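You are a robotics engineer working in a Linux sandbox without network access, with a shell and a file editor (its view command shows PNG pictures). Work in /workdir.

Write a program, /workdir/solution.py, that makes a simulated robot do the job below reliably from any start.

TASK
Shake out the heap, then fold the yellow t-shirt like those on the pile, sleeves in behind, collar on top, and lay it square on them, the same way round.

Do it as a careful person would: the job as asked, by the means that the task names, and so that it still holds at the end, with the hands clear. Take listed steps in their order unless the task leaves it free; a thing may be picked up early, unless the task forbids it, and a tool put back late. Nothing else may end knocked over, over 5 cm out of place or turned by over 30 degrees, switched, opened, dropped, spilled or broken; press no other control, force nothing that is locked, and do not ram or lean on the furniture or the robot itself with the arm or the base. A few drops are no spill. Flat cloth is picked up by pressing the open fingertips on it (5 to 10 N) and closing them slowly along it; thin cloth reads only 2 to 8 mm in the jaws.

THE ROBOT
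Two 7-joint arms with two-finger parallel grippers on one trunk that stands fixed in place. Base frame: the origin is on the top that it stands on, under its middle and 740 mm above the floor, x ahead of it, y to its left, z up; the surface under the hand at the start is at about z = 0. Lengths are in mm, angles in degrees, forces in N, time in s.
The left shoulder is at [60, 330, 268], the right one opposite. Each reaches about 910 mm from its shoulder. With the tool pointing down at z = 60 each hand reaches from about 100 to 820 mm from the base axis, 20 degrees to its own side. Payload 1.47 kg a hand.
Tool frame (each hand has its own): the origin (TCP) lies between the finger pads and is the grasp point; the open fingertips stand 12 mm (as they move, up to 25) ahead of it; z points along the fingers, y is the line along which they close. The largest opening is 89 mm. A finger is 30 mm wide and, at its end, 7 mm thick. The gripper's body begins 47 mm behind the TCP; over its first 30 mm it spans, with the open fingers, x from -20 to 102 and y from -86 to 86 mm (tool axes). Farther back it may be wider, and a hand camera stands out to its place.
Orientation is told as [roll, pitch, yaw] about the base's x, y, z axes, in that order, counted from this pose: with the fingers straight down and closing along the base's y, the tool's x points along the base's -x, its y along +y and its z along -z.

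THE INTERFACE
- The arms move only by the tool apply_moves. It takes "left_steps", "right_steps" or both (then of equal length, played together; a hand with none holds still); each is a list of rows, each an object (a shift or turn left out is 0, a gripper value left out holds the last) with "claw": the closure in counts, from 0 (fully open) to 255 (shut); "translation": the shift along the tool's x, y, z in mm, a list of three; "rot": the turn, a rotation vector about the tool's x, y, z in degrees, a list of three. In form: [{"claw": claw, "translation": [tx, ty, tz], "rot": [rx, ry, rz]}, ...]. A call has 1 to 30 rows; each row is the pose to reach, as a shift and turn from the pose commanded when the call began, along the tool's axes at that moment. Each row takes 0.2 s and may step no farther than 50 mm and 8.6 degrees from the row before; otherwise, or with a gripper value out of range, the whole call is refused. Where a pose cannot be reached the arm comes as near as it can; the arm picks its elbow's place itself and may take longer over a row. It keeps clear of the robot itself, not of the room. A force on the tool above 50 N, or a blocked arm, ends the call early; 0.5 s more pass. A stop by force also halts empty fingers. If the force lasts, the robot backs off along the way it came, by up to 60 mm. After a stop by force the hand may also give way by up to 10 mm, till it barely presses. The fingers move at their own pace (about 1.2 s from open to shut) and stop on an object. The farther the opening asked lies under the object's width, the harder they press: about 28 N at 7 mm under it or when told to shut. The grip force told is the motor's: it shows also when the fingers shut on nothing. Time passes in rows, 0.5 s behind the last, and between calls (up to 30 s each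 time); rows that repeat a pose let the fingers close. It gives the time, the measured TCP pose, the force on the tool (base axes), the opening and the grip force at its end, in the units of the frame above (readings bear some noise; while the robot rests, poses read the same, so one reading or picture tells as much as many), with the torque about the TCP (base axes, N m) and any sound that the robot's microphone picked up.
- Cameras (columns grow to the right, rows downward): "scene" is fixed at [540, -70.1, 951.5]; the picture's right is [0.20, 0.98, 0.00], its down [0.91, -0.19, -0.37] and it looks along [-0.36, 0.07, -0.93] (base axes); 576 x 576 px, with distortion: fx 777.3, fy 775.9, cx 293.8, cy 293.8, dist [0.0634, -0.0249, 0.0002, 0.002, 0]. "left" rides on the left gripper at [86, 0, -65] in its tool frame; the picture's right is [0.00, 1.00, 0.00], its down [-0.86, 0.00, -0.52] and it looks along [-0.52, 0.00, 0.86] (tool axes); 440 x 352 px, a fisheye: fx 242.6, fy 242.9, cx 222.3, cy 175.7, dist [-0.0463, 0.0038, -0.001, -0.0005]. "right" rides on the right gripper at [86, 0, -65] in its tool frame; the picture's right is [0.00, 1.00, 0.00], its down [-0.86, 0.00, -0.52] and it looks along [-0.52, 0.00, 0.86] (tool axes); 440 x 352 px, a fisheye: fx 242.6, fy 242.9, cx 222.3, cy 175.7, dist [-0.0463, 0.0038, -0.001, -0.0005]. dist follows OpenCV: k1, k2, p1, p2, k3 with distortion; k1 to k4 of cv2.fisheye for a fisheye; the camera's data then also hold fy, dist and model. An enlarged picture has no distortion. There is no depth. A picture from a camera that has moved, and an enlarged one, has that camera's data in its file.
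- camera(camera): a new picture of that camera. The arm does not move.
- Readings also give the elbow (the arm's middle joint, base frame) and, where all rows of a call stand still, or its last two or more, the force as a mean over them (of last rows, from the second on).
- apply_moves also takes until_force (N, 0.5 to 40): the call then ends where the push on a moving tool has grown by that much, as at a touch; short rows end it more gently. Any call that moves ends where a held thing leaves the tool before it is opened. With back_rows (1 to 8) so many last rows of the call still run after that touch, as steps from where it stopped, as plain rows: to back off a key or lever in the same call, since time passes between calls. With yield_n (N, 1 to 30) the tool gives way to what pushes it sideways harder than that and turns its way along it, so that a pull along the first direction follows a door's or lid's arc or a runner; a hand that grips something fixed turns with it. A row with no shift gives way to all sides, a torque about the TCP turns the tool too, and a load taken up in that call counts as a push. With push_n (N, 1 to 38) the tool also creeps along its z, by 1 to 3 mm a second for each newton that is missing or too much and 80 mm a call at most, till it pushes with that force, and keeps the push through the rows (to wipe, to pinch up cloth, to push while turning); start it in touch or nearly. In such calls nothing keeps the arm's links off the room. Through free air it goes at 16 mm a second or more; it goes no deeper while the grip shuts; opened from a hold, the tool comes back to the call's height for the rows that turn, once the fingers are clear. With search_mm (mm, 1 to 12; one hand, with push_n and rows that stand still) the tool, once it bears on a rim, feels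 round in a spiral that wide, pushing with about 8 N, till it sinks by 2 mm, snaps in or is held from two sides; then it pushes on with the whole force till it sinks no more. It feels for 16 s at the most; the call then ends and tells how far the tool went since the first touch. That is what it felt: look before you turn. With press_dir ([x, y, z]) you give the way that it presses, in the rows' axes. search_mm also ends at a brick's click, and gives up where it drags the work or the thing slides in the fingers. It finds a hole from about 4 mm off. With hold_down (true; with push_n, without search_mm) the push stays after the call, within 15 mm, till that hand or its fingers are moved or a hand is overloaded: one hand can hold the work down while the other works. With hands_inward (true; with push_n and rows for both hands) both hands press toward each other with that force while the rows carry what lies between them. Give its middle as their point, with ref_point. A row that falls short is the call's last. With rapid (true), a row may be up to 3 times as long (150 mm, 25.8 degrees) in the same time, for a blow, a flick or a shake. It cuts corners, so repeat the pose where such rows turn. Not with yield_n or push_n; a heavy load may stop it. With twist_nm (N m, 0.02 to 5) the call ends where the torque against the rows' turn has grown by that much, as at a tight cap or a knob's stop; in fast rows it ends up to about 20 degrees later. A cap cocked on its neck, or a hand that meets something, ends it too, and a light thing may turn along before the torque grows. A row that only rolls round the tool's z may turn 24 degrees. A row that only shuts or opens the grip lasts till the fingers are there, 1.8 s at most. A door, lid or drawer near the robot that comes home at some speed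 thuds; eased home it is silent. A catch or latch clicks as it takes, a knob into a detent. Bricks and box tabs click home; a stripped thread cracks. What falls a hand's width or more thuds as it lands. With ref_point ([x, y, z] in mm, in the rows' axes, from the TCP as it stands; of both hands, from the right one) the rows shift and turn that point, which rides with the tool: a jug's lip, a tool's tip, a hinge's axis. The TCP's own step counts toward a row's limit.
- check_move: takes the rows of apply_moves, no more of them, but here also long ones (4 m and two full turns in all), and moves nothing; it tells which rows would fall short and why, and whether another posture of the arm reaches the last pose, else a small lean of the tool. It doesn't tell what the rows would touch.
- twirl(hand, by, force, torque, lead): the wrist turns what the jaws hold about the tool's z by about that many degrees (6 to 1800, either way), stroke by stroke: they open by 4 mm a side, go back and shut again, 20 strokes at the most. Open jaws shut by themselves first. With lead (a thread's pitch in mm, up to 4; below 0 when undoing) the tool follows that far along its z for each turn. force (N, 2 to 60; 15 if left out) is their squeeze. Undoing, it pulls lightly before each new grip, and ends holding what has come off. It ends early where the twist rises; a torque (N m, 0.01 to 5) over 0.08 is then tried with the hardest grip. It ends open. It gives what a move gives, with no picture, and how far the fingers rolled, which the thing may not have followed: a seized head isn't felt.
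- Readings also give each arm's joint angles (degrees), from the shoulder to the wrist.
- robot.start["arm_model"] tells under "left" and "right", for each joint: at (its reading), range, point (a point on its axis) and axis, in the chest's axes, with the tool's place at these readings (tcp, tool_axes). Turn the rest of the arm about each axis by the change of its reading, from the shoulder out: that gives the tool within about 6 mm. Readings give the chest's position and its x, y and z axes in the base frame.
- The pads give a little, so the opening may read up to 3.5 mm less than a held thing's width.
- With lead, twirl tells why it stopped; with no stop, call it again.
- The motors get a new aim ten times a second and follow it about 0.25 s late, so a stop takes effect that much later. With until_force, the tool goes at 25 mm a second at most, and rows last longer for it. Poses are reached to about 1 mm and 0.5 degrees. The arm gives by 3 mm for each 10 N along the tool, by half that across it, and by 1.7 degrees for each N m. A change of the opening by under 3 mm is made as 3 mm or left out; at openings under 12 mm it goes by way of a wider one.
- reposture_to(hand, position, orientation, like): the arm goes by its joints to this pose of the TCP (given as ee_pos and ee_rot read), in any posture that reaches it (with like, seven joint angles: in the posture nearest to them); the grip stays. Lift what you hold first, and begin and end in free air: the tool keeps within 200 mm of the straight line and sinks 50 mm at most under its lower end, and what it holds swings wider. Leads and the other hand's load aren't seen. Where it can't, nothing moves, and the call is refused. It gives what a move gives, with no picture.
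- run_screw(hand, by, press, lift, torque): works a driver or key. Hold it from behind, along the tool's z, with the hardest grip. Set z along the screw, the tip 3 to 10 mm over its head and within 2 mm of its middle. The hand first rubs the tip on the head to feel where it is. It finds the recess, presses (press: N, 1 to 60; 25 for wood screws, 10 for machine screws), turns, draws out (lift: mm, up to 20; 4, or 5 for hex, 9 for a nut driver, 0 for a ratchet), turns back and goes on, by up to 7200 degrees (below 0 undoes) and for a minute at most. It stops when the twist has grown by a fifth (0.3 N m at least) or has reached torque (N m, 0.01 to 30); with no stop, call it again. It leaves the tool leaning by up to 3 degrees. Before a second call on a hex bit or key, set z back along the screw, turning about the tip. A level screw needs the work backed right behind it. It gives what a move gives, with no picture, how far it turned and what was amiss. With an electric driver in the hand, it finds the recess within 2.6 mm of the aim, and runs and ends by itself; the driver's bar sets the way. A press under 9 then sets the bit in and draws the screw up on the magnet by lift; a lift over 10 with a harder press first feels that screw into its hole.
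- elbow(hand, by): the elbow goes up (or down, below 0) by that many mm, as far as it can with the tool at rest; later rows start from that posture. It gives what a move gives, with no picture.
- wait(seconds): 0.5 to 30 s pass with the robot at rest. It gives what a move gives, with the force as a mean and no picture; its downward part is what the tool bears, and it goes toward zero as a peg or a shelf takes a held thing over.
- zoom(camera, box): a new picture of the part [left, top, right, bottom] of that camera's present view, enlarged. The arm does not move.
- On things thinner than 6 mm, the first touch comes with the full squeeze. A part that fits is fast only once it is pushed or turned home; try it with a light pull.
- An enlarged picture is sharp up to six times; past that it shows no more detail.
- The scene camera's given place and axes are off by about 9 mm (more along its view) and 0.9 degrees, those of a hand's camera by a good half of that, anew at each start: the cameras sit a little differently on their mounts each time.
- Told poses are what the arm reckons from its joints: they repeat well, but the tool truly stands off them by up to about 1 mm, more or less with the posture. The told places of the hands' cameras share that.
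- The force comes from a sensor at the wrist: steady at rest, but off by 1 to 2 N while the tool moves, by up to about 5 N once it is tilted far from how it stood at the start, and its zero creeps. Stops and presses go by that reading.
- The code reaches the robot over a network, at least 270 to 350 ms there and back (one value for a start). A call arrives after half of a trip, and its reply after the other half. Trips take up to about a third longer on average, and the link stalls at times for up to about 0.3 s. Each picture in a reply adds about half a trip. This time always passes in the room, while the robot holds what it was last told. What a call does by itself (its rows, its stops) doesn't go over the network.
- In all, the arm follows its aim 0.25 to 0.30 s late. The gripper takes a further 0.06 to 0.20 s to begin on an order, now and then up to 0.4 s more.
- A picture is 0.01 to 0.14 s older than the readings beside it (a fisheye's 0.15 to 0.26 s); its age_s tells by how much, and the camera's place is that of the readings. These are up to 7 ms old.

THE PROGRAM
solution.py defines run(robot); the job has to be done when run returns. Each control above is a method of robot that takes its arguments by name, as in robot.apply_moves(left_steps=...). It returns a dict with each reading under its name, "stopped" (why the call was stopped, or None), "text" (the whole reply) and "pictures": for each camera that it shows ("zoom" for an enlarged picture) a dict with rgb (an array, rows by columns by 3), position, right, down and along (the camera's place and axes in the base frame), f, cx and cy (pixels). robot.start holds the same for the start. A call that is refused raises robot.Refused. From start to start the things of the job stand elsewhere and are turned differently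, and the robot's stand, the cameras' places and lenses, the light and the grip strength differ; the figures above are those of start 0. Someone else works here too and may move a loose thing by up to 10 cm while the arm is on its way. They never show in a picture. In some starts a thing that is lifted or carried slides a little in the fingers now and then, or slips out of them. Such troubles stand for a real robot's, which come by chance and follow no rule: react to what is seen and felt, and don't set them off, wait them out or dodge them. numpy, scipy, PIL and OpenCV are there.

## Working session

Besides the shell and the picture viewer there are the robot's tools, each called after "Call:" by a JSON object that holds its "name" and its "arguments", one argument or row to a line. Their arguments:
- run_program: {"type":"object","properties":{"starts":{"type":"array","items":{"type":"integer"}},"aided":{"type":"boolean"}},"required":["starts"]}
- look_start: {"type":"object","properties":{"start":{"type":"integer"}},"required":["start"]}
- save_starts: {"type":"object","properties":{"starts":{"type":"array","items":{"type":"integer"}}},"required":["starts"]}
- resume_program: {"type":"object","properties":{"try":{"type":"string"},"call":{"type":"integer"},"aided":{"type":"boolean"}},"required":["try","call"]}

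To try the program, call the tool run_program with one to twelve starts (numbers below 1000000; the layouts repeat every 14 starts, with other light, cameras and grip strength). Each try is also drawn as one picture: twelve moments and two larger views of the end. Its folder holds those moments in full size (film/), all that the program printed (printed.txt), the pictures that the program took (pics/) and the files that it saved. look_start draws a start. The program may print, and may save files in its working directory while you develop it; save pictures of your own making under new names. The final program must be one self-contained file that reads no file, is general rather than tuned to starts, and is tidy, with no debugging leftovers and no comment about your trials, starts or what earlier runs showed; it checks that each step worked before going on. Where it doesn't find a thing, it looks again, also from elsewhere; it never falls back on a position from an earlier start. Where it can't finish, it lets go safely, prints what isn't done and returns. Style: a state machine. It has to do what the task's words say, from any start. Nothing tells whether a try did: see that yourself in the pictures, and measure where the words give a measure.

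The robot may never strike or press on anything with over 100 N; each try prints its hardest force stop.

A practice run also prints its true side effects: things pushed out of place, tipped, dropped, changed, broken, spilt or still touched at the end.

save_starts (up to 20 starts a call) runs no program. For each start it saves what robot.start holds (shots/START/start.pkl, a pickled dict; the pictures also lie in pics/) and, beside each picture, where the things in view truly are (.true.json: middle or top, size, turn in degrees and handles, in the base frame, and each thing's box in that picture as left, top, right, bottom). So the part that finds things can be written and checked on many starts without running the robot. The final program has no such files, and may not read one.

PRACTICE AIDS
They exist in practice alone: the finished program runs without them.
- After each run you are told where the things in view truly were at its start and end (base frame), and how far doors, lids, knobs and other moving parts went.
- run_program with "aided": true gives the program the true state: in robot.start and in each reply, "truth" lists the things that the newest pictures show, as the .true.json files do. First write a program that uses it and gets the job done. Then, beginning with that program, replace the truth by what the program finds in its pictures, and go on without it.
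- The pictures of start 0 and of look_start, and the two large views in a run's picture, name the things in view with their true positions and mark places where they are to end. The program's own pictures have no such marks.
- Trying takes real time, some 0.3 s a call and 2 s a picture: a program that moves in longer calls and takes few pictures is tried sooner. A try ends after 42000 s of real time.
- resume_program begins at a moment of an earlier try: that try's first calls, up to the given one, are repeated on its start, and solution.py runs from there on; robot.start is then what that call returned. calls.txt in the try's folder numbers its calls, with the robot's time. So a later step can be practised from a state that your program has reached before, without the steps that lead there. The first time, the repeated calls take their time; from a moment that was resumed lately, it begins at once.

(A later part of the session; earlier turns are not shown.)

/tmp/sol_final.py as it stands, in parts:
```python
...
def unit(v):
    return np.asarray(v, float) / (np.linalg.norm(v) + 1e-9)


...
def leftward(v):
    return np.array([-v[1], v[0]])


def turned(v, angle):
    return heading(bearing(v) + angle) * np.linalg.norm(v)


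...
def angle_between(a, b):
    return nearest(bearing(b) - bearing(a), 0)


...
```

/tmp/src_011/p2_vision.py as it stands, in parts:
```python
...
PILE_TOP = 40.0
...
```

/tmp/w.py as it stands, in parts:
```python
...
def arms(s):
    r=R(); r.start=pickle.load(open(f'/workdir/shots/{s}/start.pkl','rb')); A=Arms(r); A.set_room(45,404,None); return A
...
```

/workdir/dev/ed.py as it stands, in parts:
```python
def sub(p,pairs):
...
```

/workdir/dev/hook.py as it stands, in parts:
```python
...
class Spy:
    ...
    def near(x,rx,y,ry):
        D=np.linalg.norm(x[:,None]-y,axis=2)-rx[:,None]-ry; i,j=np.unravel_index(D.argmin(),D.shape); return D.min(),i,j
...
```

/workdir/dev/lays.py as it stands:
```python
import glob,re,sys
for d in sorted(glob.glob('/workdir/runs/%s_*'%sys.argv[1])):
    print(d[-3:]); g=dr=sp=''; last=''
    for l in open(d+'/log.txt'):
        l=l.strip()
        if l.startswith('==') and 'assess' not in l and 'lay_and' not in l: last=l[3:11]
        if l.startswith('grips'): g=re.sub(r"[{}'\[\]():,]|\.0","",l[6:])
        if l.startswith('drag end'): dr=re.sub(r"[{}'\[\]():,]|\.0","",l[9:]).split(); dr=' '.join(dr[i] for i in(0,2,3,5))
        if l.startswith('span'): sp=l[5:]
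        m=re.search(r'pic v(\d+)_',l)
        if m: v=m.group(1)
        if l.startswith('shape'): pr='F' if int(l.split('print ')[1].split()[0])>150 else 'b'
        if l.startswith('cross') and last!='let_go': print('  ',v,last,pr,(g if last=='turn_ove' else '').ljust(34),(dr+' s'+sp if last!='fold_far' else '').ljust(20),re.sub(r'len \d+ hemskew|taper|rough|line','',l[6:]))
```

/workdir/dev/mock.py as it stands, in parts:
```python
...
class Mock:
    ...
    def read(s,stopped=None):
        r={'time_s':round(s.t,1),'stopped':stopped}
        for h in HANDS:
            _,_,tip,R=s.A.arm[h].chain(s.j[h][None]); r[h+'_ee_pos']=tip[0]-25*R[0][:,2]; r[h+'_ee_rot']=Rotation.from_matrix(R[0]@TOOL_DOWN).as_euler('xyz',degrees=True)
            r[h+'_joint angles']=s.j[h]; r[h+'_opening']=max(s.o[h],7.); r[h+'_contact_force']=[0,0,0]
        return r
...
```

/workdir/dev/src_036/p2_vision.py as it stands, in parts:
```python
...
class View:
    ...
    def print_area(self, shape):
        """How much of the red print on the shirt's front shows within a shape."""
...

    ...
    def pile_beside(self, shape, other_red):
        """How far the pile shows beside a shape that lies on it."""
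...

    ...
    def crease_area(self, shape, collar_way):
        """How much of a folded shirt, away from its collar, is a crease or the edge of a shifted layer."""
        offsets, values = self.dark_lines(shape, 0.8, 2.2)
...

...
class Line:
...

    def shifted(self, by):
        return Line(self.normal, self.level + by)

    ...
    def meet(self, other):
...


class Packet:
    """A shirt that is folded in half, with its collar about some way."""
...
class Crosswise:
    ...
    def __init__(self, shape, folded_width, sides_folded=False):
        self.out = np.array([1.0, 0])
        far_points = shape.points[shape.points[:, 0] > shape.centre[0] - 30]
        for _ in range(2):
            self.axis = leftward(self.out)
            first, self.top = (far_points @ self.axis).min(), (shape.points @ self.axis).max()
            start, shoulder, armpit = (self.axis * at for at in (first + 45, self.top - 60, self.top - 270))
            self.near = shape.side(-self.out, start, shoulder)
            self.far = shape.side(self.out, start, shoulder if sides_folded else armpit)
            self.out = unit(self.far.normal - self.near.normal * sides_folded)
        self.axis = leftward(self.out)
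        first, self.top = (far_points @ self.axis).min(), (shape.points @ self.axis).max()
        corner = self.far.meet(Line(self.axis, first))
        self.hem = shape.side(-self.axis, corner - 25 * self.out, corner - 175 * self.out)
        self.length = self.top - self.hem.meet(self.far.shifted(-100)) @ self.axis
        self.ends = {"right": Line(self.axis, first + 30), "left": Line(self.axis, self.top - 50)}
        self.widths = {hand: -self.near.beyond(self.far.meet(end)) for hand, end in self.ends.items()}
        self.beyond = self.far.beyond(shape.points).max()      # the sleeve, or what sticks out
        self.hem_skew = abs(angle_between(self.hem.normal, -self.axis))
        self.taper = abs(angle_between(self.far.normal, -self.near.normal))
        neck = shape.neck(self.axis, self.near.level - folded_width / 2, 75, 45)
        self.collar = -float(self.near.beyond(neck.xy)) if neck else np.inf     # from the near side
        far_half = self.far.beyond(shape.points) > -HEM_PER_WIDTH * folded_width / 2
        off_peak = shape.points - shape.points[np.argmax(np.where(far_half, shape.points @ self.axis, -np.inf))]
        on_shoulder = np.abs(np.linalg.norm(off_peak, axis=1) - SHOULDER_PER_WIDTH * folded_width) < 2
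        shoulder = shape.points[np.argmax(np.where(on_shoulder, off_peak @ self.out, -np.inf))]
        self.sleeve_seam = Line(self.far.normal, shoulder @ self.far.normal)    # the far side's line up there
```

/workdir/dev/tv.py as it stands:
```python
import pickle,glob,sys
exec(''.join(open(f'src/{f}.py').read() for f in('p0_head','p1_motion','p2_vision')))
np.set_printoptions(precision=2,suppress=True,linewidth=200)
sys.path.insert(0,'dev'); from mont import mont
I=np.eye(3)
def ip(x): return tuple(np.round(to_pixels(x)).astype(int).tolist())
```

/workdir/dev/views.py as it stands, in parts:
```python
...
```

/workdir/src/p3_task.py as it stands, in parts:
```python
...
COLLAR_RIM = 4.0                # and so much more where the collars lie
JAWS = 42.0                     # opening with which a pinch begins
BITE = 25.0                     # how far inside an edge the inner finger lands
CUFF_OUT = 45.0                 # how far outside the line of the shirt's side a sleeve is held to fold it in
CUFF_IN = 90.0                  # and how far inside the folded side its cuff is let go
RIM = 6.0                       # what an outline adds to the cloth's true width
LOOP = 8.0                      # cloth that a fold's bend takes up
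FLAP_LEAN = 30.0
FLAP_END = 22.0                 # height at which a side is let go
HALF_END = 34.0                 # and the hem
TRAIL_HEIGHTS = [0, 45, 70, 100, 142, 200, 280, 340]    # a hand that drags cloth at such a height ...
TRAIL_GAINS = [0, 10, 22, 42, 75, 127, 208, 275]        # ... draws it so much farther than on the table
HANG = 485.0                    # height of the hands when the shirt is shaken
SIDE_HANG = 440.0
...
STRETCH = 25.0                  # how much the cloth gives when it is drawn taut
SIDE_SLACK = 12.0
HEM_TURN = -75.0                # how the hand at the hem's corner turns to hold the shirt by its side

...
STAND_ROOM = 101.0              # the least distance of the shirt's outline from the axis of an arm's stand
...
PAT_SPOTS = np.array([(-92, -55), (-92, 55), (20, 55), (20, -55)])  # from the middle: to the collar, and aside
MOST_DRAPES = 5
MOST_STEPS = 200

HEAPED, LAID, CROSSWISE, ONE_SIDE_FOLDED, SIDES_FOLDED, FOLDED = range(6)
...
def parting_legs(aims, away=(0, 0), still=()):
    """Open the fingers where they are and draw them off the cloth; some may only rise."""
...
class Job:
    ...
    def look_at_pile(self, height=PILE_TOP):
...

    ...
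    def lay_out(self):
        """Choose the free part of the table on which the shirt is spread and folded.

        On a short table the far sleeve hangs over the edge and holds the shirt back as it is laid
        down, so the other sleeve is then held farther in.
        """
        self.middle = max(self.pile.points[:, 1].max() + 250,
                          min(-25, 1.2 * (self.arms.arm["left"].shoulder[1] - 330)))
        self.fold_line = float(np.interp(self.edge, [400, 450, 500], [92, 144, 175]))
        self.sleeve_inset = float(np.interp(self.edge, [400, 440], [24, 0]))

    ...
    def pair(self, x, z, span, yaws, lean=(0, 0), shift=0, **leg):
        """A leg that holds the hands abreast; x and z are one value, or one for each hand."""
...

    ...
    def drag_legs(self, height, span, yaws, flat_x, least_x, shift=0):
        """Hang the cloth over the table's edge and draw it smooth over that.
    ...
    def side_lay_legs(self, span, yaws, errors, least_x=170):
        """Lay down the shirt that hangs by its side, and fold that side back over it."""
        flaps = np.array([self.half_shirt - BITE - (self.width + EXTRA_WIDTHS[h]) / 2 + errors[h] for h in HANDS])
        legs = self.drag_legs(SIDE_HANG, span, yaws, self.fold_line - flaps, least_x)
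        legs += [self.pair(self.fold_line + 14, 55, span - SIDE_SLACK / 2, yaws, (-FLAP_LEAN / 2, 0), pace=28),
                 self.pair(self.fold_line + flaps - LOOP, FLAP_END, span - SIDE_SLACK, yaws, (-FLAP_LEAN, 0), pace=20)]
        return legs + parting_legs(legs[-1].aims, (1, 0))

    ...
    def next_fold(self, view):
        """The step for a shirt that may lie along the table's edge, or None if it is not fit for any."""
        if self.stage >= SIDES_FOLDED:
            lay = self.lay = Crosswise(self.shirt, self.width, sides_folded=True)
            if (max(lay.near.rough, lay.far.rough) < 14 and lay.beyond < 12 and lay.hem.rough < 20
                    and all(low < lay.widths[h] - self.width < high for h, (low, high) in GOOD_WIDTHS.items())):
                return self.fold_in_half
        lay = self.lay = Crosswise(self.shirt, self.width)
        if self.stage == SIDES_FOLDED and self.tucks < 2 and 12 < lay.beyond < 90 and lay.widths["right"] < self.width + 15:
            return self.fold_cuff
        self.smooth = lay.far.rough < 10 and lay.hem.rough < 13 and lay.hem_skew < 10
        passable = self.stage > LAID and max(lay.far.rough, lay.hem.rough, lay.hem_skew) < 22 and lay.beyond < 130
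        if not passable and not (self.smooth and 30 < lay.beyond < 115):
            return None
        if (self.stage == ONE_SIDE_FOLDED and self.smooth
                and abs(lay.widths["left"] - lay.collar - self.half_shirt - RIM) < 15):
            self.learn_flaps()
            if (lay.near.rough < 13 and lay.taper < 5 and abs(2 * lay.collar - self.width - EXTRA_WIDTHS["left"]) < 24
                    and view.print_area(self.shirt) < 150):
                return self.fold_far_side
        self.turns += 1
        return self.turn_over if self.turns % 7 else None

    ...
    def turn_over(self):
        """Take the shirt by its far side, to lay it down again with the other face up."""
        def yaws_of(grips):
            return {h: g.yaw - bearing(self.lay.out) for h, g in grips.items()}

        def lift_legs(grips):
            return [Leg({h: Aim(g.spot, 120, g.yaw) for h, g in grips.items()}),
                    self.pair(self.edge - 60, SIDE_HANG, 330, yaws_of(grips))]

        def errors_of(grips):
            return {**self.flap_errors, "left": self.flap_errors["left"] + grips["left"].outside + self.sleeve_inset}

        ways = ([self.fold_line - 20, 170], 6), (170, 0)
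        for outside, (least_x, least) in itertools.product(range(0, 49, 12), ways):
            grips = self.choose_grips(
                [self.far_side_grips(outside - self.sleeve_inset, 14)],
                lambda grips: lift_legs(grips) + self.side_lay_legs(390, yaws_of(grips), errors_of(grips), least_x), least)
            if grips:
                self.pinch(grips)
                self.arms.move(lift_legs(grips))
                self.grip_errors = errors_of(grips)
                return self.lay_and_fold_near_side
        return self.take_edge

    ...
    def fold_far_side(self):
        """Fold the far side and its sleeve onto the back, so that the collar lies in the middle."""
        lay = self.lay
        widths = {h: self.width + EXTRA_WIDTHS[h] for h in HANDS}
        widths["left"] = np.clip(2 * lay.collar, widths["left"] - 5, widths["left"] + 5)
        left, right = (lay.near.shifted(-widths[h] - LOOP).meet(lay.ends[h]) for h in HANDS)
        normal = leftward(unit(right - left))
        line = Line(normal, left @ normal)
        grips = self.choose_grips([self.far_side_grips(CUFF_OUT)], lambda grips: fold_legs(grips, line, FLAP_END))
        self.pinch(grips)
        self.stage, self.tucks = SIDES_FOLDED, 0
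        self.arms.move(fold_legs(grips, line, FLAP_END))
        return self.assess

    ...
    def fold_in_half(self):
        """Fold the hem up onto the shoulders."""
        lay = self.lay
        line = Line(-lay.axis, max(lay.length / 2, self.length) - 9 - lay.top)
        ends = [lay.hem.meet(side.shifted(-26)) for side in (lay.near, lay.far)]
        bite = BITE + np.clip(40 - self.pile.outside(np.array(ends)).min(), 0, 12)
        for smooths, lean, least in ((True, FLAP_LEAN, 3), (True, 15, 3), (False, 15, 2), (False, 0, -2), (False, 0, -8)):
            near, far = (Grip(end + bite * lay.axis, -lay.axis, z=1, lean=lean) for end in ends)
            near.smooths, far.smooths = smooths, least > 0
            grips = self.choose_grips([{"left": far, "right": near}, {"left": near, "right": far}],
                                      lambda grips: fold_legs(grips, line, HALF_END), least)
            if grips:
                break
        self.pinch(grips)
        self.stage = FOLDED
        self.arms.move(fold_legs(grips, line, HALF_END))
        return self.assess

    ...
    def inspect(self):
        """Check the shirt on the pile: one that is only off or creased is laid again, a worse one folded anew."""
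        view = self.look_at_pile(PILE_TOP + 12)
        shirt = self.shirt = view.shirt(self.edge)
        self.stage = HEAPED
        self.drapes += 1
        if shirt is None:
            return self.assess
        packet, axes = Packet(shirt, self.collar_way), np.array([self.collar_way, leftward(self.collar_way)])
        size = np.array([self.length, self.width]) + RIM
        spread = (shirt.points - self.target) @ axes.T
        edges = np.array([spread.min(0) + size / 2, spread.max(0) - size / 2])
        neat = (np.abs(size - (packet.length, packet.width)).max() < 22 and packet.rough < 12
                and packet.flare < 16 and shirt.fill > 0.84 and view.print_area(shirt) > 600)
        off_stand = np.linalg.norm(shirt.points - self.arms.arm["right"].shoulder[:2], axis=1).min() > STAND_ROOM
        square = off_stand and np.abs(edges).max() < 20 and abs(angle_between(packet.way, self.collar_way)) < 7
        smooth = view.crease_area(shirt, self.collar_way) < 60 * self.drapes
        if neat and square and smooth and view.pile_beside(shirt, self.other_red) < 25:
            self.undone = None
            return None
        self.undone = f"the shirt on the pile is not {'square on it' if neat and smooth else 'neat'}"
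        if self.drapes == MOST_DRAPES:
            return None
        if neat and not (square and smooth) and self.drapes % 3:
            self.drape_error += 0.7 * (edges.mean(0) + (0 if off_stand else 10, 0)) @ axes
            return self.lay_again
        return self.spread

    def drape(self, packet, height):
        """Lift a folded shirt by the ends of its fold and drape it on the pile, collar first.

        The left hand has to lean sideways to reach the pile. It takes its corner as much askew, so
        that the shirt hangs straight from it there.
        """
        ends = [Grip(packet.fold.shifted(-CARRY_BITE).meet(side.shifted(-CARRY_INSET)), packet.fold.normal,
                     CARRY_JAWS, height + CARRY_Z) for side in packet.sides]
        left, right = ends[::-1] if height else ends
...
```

View /tmp/m0.png

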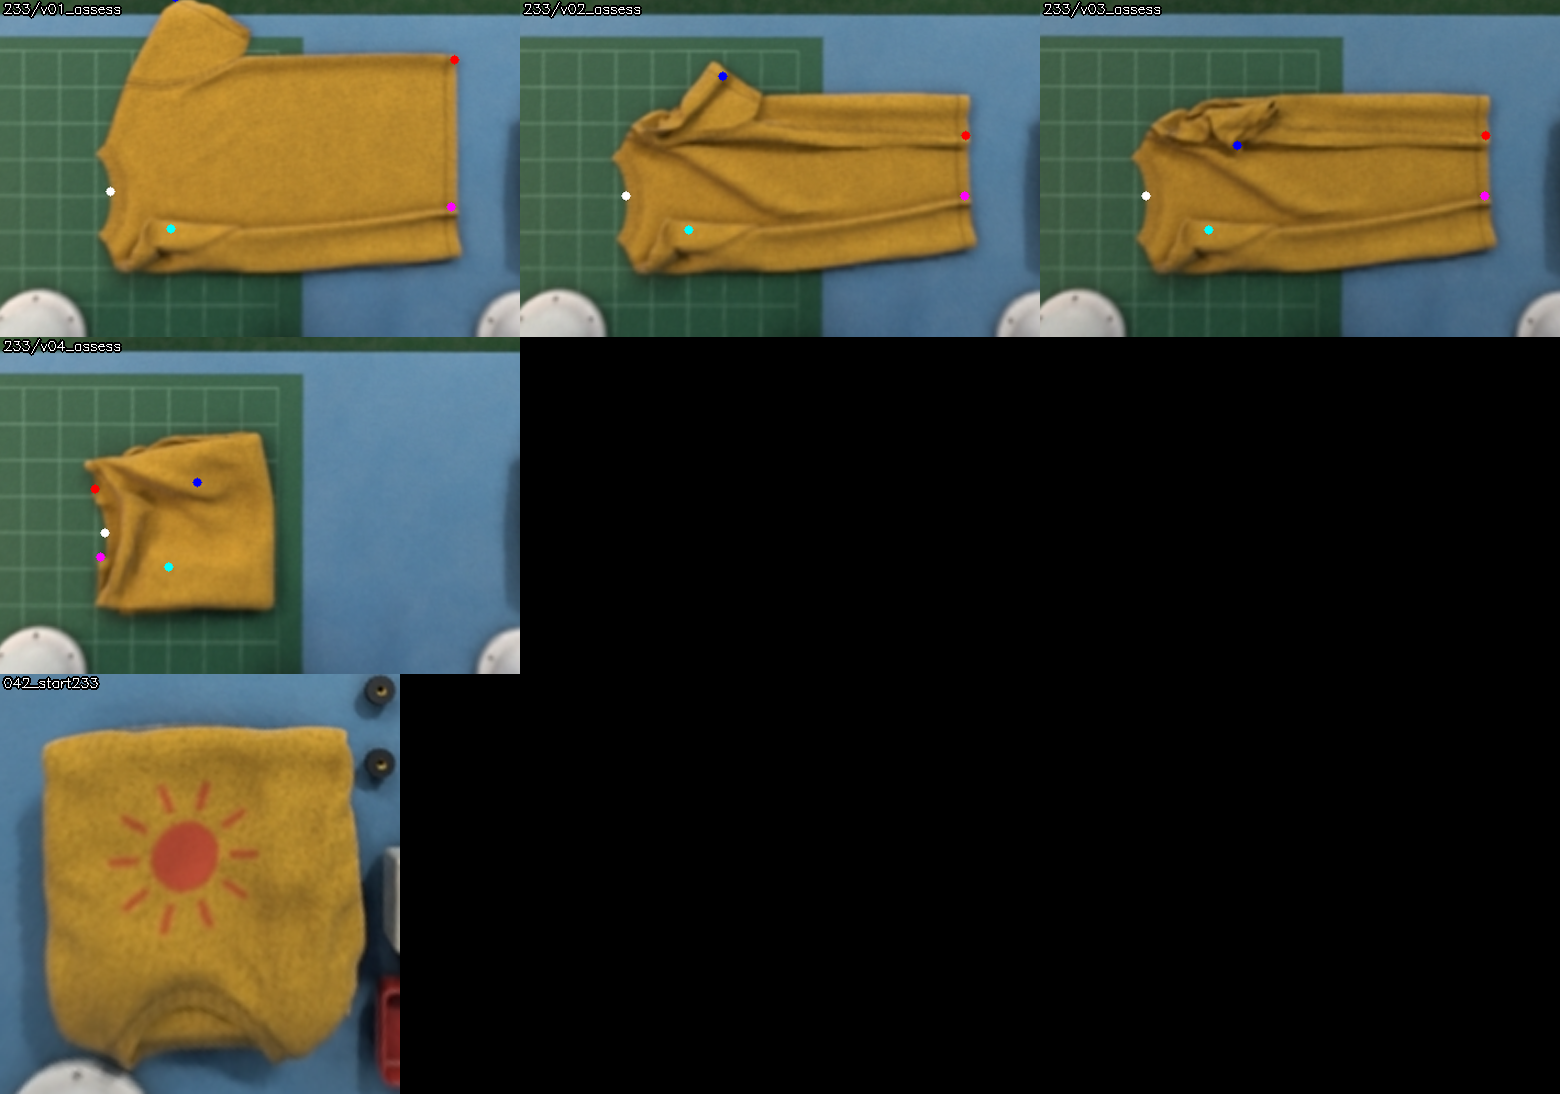

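```bash
cd /workdir && grep -m1 -B4 -A14 "== fold_in_half" runs/036_start236/log.txt | cut -c1-200; python3 dev/lays.py 036 | awk '/^236/,/^238/' | cut -c1-150; BOX=520,60,380,-480 python3 dev/views.py 3 520 runs/036_start236/v0{5_take_sleeve,6_assess,7_assess,8_assess,9_assess}.pkl runs/036_start236/v21_assess.pkl
```

```text
   #71 t=229.1 [2038] repos l [286, 30, 467] F[0, 0, 0] o88.3 r [479, -346, 354] F[0, 0, 0] o88.8  
   #72 pic v09_assess ([[312, -208, 7], [235, -162, 5], [220, 165, 7], [329, 123, 27]], [274.0, 249.0, 2.0], 0.55, 41.0)
   shape 4 98346 [262.5  20.8] [484.5 228. ] fill 0.89 print 0 [0.26, 0.31, 0.34, 0.35]
   cross w 201 225 len 477 hemskew 2.1 taper 3.4 rough 7/3/2 beyond 2 ang 1.9 near 162 collar 126 line 175 errs [1, 6]
== fold_in_half
   ?? best left room -11 (0,0) leg 2 L[202, -199, 23, 16, 1, 182] R[350, -200, 23, -28, -1, 362]
   ?? best left room -11 (0,0) leg 2 L[202, -199, 23, 16, 1, 2] R[350, -200, 23, -4, 0, 362]
   ?? best left room -11 (0,0) leg 2 L[202, -199, 23, 16, 1, 182] R[350, -200, 23, -28, -1, 362]
   ?? best left room -11 (0,0) leg 2 L[202, -199, 23, 16, 1, 2] R[350, -200, 23, -4, 0, 362]
   ?? best left room -11 (0,0) leg 2 L[202, -199, 23, 16, 1, 182] R[350, -200, 23, -28, -1, 362]
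   ?? best left room -11 (0,0) leg 2 L[202, -199, 23, 16, 1, 2] R[350, -200, 23, -4, 0, 362]
   ?? best left room -11 (0,0) leg 2 L[202, -199, 23, 16, 1, 182] R[350, -200, 23, -28, -1, 362]
   ?? best left room -11 (0,0) leg 2 L[202, -199, 23, 16, 1, 2] R[350, -200, 23, -4, 0, 362]
   ?? best left room -11 (0,0) leg 2 L[202, -199, 23, 16, 1, 182] R[350, -200, 23, -28, -1, 362]
   ?? best left room -11 (0,0) leg 2 L[202, -199, 23, 16, 1, 2] R[350, -200, 23, -4, 0, 362]
fold_in_half: the cloth is out of reach
== let_go
== assess
   #73 t=238.2 [2051] apply l [286, 30, 466] F[0, 0, 0] o88.3 r [479, -346, 354] F[0, 0, 0] o88.8  
236
   06 take_sle b                                    124 45 168 45 s398   w 255 281  1.3  4.1  6/2/2 beyond 93 ang -3.4 near 146 collar 89  175 errs [-
   07 turn_ove F l 411 196 177 0 r 374 -153 267 0   149 45 128 45 s365   w 278 286  0.4  1.1  9/1/1 beyond 94 ang 1.9 near 159 collar 103  175 errs [-
   08 turn_ove b l 433 205 182 0 r 424 -152 272 0   152 45 129 45 s379   w 288 313  0.6  3.6  6/3/1 beyond 54 ang -2.6 near 158 collar 126  175 errs [
   09 fold_far b                                                         w 201 225  2.1  3.4  7/3/2 beyond 2 ang 1.9 near 162 collar 126  175 errs [1,
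   18 take_sle b                                    124 45 168 45 s391   w 239 273  1.7  5.0  10/2/1 beyond 82 ang -1.8 near 144 collar 77  175 errs [
   19 turn_ove F l 389 213 178 0 r 365 -173 268 0   147 45 126 45 s404   w 277 298  0.5  2.9  5/1/1 beyond 74 ang -1.4 near 159 collar 118  175 errs [
   20 turn_ove b l 452 194 179 0 r 415 -188 269 0   146 45 128 45 s400   w 277 292  0.7  2.1  7/1/1 beyond 92 ang 1.6 near 154 collar 117  175 errs [0
   21 fold_far b                                                         w 211 221  2.8  1.5  7/2/2 beyond 3 ang 3.0 near 157 collar 117  175 errs [0,
   32 take_sle F                                    123 45 168 45 s398   w 251 283  1.0  4.8  7/2/1 beyond 77 ang -1.9 near 148 collar 79  175 errs [0
   33 turn_ove b l 398 225 178 0 r 377 -159 268 0   148 45 129 45 s411   w 281 299  0.1  2.6  6/1/2 beyond 65 ang -0.9 near 160 collar 120  175 errs [
   34 fold_far b                                                         w 198 227  1.6  4.1  6/2/2 beyond 2 ang 0.6 near 163 collar 119  175 errs [0,
238
```

View /tmp/m0.png

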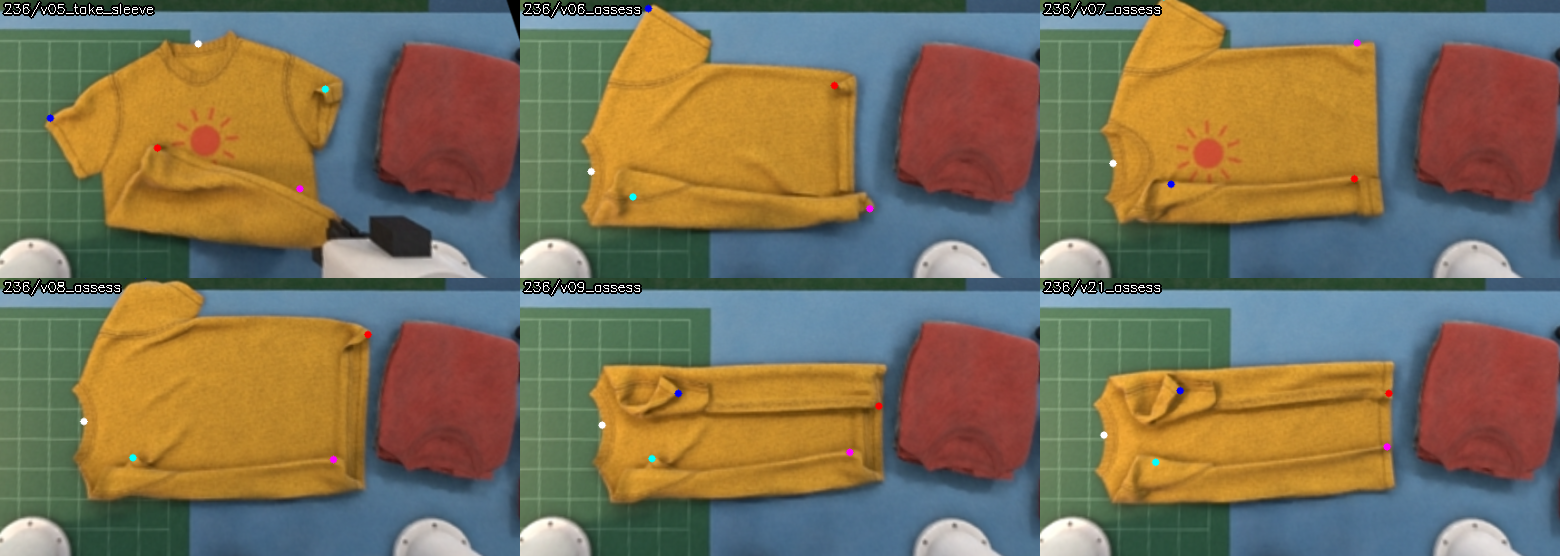

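```bash
cd /workdir && python3 - <<'E'
exec(open('dev/ed.py').read())
sub('p3_task.py',[
("CUFF_IN = 90.0","CUFF_IN = 60.0"),
("MOST_DRAPES = 5\nMOST_STEPS = 200","MOST_DRAPES = 9\nMOST_STEPS = 240"),
("SIDE_SLACK = 12.0\n","SIDE_SPAN = 400.0               # between the hands that hold the shirt's side, if its hem lies open\nSIDE_SLACK = 12.0\n"),
("HALF_END = 34.0                 # and the hem\n","HALF_END = 34.0                 # and the hem\nHALF_SKEW = 0.9                 # the hem is folded up this much askew, since it slides back when it is carried\n"),
("max() + 250,","max() + 255,"),
("""        down, so the other sleeve is then held farther in.
""","""        down, so the other sleeve is then held farther in, and folded over farther.
"""),
(("        legs = self.drag_legs(SIDE_HANG","        return legs + parting_legs(legs[-1].aims, (1, 0))"),
"""        shift = float(np.clip((SIDE_SPAN - span) / 2, -5, 25))
        ends = self.fold_line + flaps - LOOP + (0.85 * self.sleeve_inset, 0)
        legs = self.drag_legs(SIDE_HANG, span, yaws, self.fold_line - flaps, least_x, shift)
        legs += [self.pair(self.fold_line + 14, 55, span - SIDE_SLACK / 2, yaws, (-FLAP_LEAN / 2, 0), shift, pace=28),
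                 self.pair(ends, FLAP_END, span - SIDE_SLACK, yaws, (-FLAP_LEAN, 0), shift, pace=20)]
"""),
("self.side_lay_legs(390,","self.side_lay_legs(SIDE_SPAN,"),
("if self.turns % 7 else None","if self.turns % (11 if self.smooth else 5) else None"),
("""        line = Line(-lay.axis, max(lay.length / 2, self.length) - 9 - lay.top)
""","""        middle = lay.near.shifted(-self.width / 2).meet(Line(lay.axis, lay.top + 9 - max(lay.length / 2, self.length)))
        line = Line.through(middle, turned(-lay.axis, HALF_SKEW))
"""),
(".min(), 0, 12)",".min(), 0, 20)"),
("""        normal = leftward(unit(right - left))
        line = Line(normal, left @ normal)
""","""        line = Line.through(left, leftward(unit(right - left)))
"""),
(('''        """Check the shirt on the pile''',"    def drape("),
'''        """Check the shirt on the pile: one that is only off or untidy is laid again, a worse one folded anew."""
        view = self.look_at_pile(PILE_TOP + 12)
        shirt = self.shirt = view.shirt(self.edge)
        slack = min(self.drapes, 6)     # at first more is asked than the task demands
        self.stage = HEAPED
        self.drapes += 1
        if shirt is None:
            return self.assess
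        packet, axes = Packet(shirt, self.collar_way), np.array([self.collar_way, leftward(self.collar_way)])
        size = np.array([self.length, self.width]) + RIM
        misfit = np.abs(size - (packet.length, packet.width)).max()
        spread = (shirt.points - self.target) @ axes.T
        edges = np.array([spread.min(0) + size / 2, spread.max(0) - size / 2 - (COLLAR_TIPS, 0)])
        off_stand = np.linalg.norm(shirt.points - self.arms.arm["right"].shoulder[:2], axis=1).min() > STAND_ROOM
        folded = misfit < 26 and packet.rough < 16 and shirt.fill > 0.83 and view.print_area(shirt) > 600
        neat = (folded and misfit < 16 + slack and packet.rough < 9 + slack / 2 and packet.flare < 14 + 1.5 * slack
                and view.crease_area(shirt, self.collar_way) < 60 + 30 * slack)
        square = (off_stand and np.abs(edges).max() < 15 + slack
                  and abs(angle_between(packet.way, self.collar_way)) < 6 + slack / 4)
        if neat and square and view.pile_beside(shirt, self.other_red) < 25:
            self.undone = None
            return None
        self.undone = f"the shirt on the pile is not {'square on it' if neat else 'neat'}"
        if self.drapes == MOST_DRAPES:
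            return None
        if folded and not (neat and square) and self.drapes % 3:
            self.drape_error += 0.6 * (edges.mean(0) + (0 if off_stand else 12, 0)) @ axes
            return self.lay_again
        return self.spread

'''),
("JAWS = 42.0  ","COLLAR_TIPS = 4.0               # how much of an outline's length is only the tips of the collar\nJAWS = 42.0  "),
])
sub('p2_vision.py',[("""    def shifted(self, by):
""","""    @staticmethod
    def through(xy, normal):
        return Line(normal, xy @ normal)

    def shifted(self, by):
"""),
("Line(self.far.normal, shoulder @ self.far.normal)    # the","Line.through(shoulder, self.far.normal)      # the"),
])
E
./build.sh dev; DX=-15 H=4 N=22 dev/m2.sh 0,7,12 4,8f,6
```

```text
0 cpu 68 sim 298 survey spread shake_out take_edge shake_out take_slee lay_and_f turn_over lay_and_f fold_far_ fold_in_h carry short 40  pat inspect spread let_go | Not done: the shirt is not folded and laid on the pile.
     {survey: [99, 40, 12, 17, 14], assess: [13, 3, 18, 53, 21], spread: [85, 19, 24, 26, 15], shake_ou: [91, 27, 18, 24, 23], take_edg: [99, 16, 33, 19, 11], take_sle: [12, 46, 19, 25, 25], lay_and_: [99, 14, 19, 32, 29], turn_ove: [99, 18, 45, 32, 7], fold_far: [99, 19, 23, 34, 22], fold_in_: [12, 15, -8, 53, 32], carry: [15, 19, 10, 44, 24], pat: [55, 66, 18, 19, 11], inspect: [99, 84, 17, 3, 11], let_go: [48, 60,
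7 cpu 51 sim 293 survey spread shake_out take_edge shake_out take_slee lay_and_f turn_over lay_and_f fold_far_ fold_in_h carry short 50  pat inspect spread let_go | Not done: the shirt is not folded and laid on the pile.
     {survey: [99, 99, 27, 14, 14], assess: [14, 23, 26, 17, 35], spread: [10, 31, 21, 31, 14], shake_ou: [99, 31, 15, 19, 40], take_edg: [99, 45, 45, 13, 0], take_sle: [16, 40, 39, 35, 5], lay_and_: [91, 27, 30, 33, 39], turn_ove: [99, 45, 45, 12, 0], fold_far: [90, 45, 23, 22, 22], fold_in_: [16, 15, 33, 20, 28], carry: [15, 14, 11, 61, 24], pat: [47, 60, 23, 38, 11], inspect: [99, 99, 22, 0, 8], let_go: [47, 86, 1
12 cpu 40 sim 279 survey spread shake_out take_edge shake_out take_slee lay_and_f turn_over lay_and_f fold_far_ fold_in_h carry short 40  pat inspect spread let_go | Not done: the shirt is not folded and laid on the pile.
     {survey: [99, 99, 22, 14, 14], assess: [14, 19, 19, 34, 17], spread: [99, 44, 24, 14, 13], shake_ou: [99, 18, 17, 40, 18], take_edg: [99, 45, 45, 13, 0], take_sle: [12, 28, 21, 14, 7], lay_and_: [99, 14, 38, 40, 29], turn_ove: [99, 45, 45, 12, 0], fold_far: [99, 31, 29, 22, 22], fold_in_: [11, 30, 24, 43, 19], carry: [12, 13, 17, 35, 41], pat: [47, 99, 15, 20, 7], inspect: [99, 99, 21, 0, 7], let_go: [94, 48, 30
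4 cpu 53 sim 280 survey spread shake_out take_edge shake_out take_slee lay_and_f turn_over lay_and_f fold_far_ fold_in_h carry short 40  pat inspect spread let_go | Not done: the shirt is not folded and laid on the pile.
     {survey: [99, 99, 28, 14, 14], assess: [14, 19, 21, 40, 16], spread: [99, 44, 21, 14, 6], shake_ou: [99, 18, 18, 45, 17], take_edg: [99, 45, 45, 13, 0], take_sle: [12, 31, 20, 14, 7], lay_and_: [99, 15, 34, 41, 29], turn_ove: [99, 45, 45, 12, 0], fold_far: [99, 28, 34, 22, 22], fold_in_: [13, 30, 15, 38, 19], carry: [14, 13, 11, 42, 40], pat: [41, 99, 25, 18, 15], inspect: [99, 99, 20, 0, 10], let_go: [94, 36, 6
8f cpu 52 sim 302 survey spread shake_out take_edge shake_out take_slee lay_and_f turn_over lay_and_f fold_far_ fold_in_h carry short 40  pat inspect spread let_go | Not done: the shirt is not folded and laid on the pile.
     {survey: [99, 99, 22, 14, 14], assess: [15, 23, 22, 26, 36], spread: [48, 44, 21, 22, 14], shake_ou: [99, 25, 14, 19, 40], take_edg: [99, 45, 45, 13, 0], take_sle: [19, 45, 26, 14, 8], lay_and_: [91, 27, 32, 33, 39], turn_ove: [99, 45, 45, 12, 0], fold_far: [89, 45, 28, 22, 22], fold_in_: [14, 14, 33, 20, 27], carry: [14, 15, 17, 63, 24], pat: [43, 24, 24, 52, 7], inspect: [99, 99, 24, 0, 7], let_go: [77, 90, 20
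6 cpu 50 sim 282 survey spread shake_out take_edge shake_out take_slee lay_and_f turn_over lay_and_f fold_far_ fold_in_h carry short 40  pat inspect spread let_go | Not done: the shirt is not folded and laid on the pile.
     {survey: [99, 99, 17, 14, 14], assess: [33, 22, 23, 15, 24], spread: [46, 44, 25, 15, 7], shake_ou: [99, 34, 17, 13, 28], take_edg: [99, 45, 45, 13, 0], take_sle: [13, 34, 22, 14, 11], lay_and_: [99, 35, 18, 29, 35], turn_ove: [99, 45, 45, 12, 0], fold_far: [99, 31, 29, 22, 17], fold_in_: [7, 30, 46, 27, 23], carry: [16, 41, 17, 37, 29], pat: [64, 86, 19, 25, 11], inspect: [99, 99, 17, 0, 11], let_go: [82, 99, 1
L0
   ?? best between -10 (22,17) leg 0 L[276, -251, 193, -8, -32, 247] R[190, -276, 140, -16, 0, 180]
   ?? best between -14 (21,17) leg 0 L[276, -251, 193, -24, -24, 112] R[190, -276, 140, -16, 0, 180]
   ?? best between 2 (21,22) leg 0 L[297, -300, 110, 0, -24, 90] R[145, -276, 118, -16, 16, 105]
   ?? best between 3 (22,22) leg 0 L[297, -300, 110, 0, -28, 270] R[145, -276, 118, -16, 16, 105]
L7
   ?? best between 9 (12,2) leg 20 L[114, -502, 172, -41, -46, 98] R[134, -645, 172, -22, 11, 98]
   ?? best between -6 (20,3) leg 17 L[69, -508, 282, -43, -47, 98] R[89, -651, 282, -14, 3, 278]
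L12
L4
L8f
   ?? best between -7 (21,1) leg 0 L[164, -309, 110, -9, -39, 77] R[424, -637, 330, 0, 0, 180]
   ?? best between -5 (22,1) leg 0 L[164, -309, 110, -10, -43, 257] R[424, -637, 330, 0, 0, 180]
   ?? best right own -11 (22,1) leg 0 L[424, 345, 330, 0, 0, 180] R[164, -309, 110, -12, -55, 257]
   ?? best right room -18 (0,0) leg 0 L[424, 345, 330, 0, 0, 180] R[164, -309, 110, -12, -55, 77]
L6
```

```bash
cd /workdir && ls && cat build.sh && cat dev/x36.py && wc -l src/*.py && cat dev/x37.py
```

```text
__pycache__
build.sh
dev
pics
runs
shots
solution.py
src
start0
#!/bin/bash
# build.sh final | build.sh dev [extra.py]
cd /workdir
if [ "$1" = final ]; then cat src/p?_*.py > solution.py; else cat src/p?_*.py dev/hook.py $2 > solution.py; fi
TIME_LIMIT=900; SNAP=('lay_again',); REDO=True
   51 src/p0_head.py
  384 src/p1_motion.py
  383 src/p2_vision.py
  843 src/p3_task.py
 1661 total
_l=Spy._log
def _log(s,name,o):
    _l(s,name,o); print('     ',[np.round(o[h+k]).tolist() for h in HANDS for k in('_joint angles','_elbow')]); 
    if name=='reposture_to': print(o['text'][:600].split('time_s')[0])
    if s.n>=3: raise SystemError
    return o
Spy._log=_log
def _rp(s,**k): print('  like',np.round(k['like'])); return s._log('reposture_to',s._r.reposture_to(**k))
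Spy.reposture_to=_rp
```

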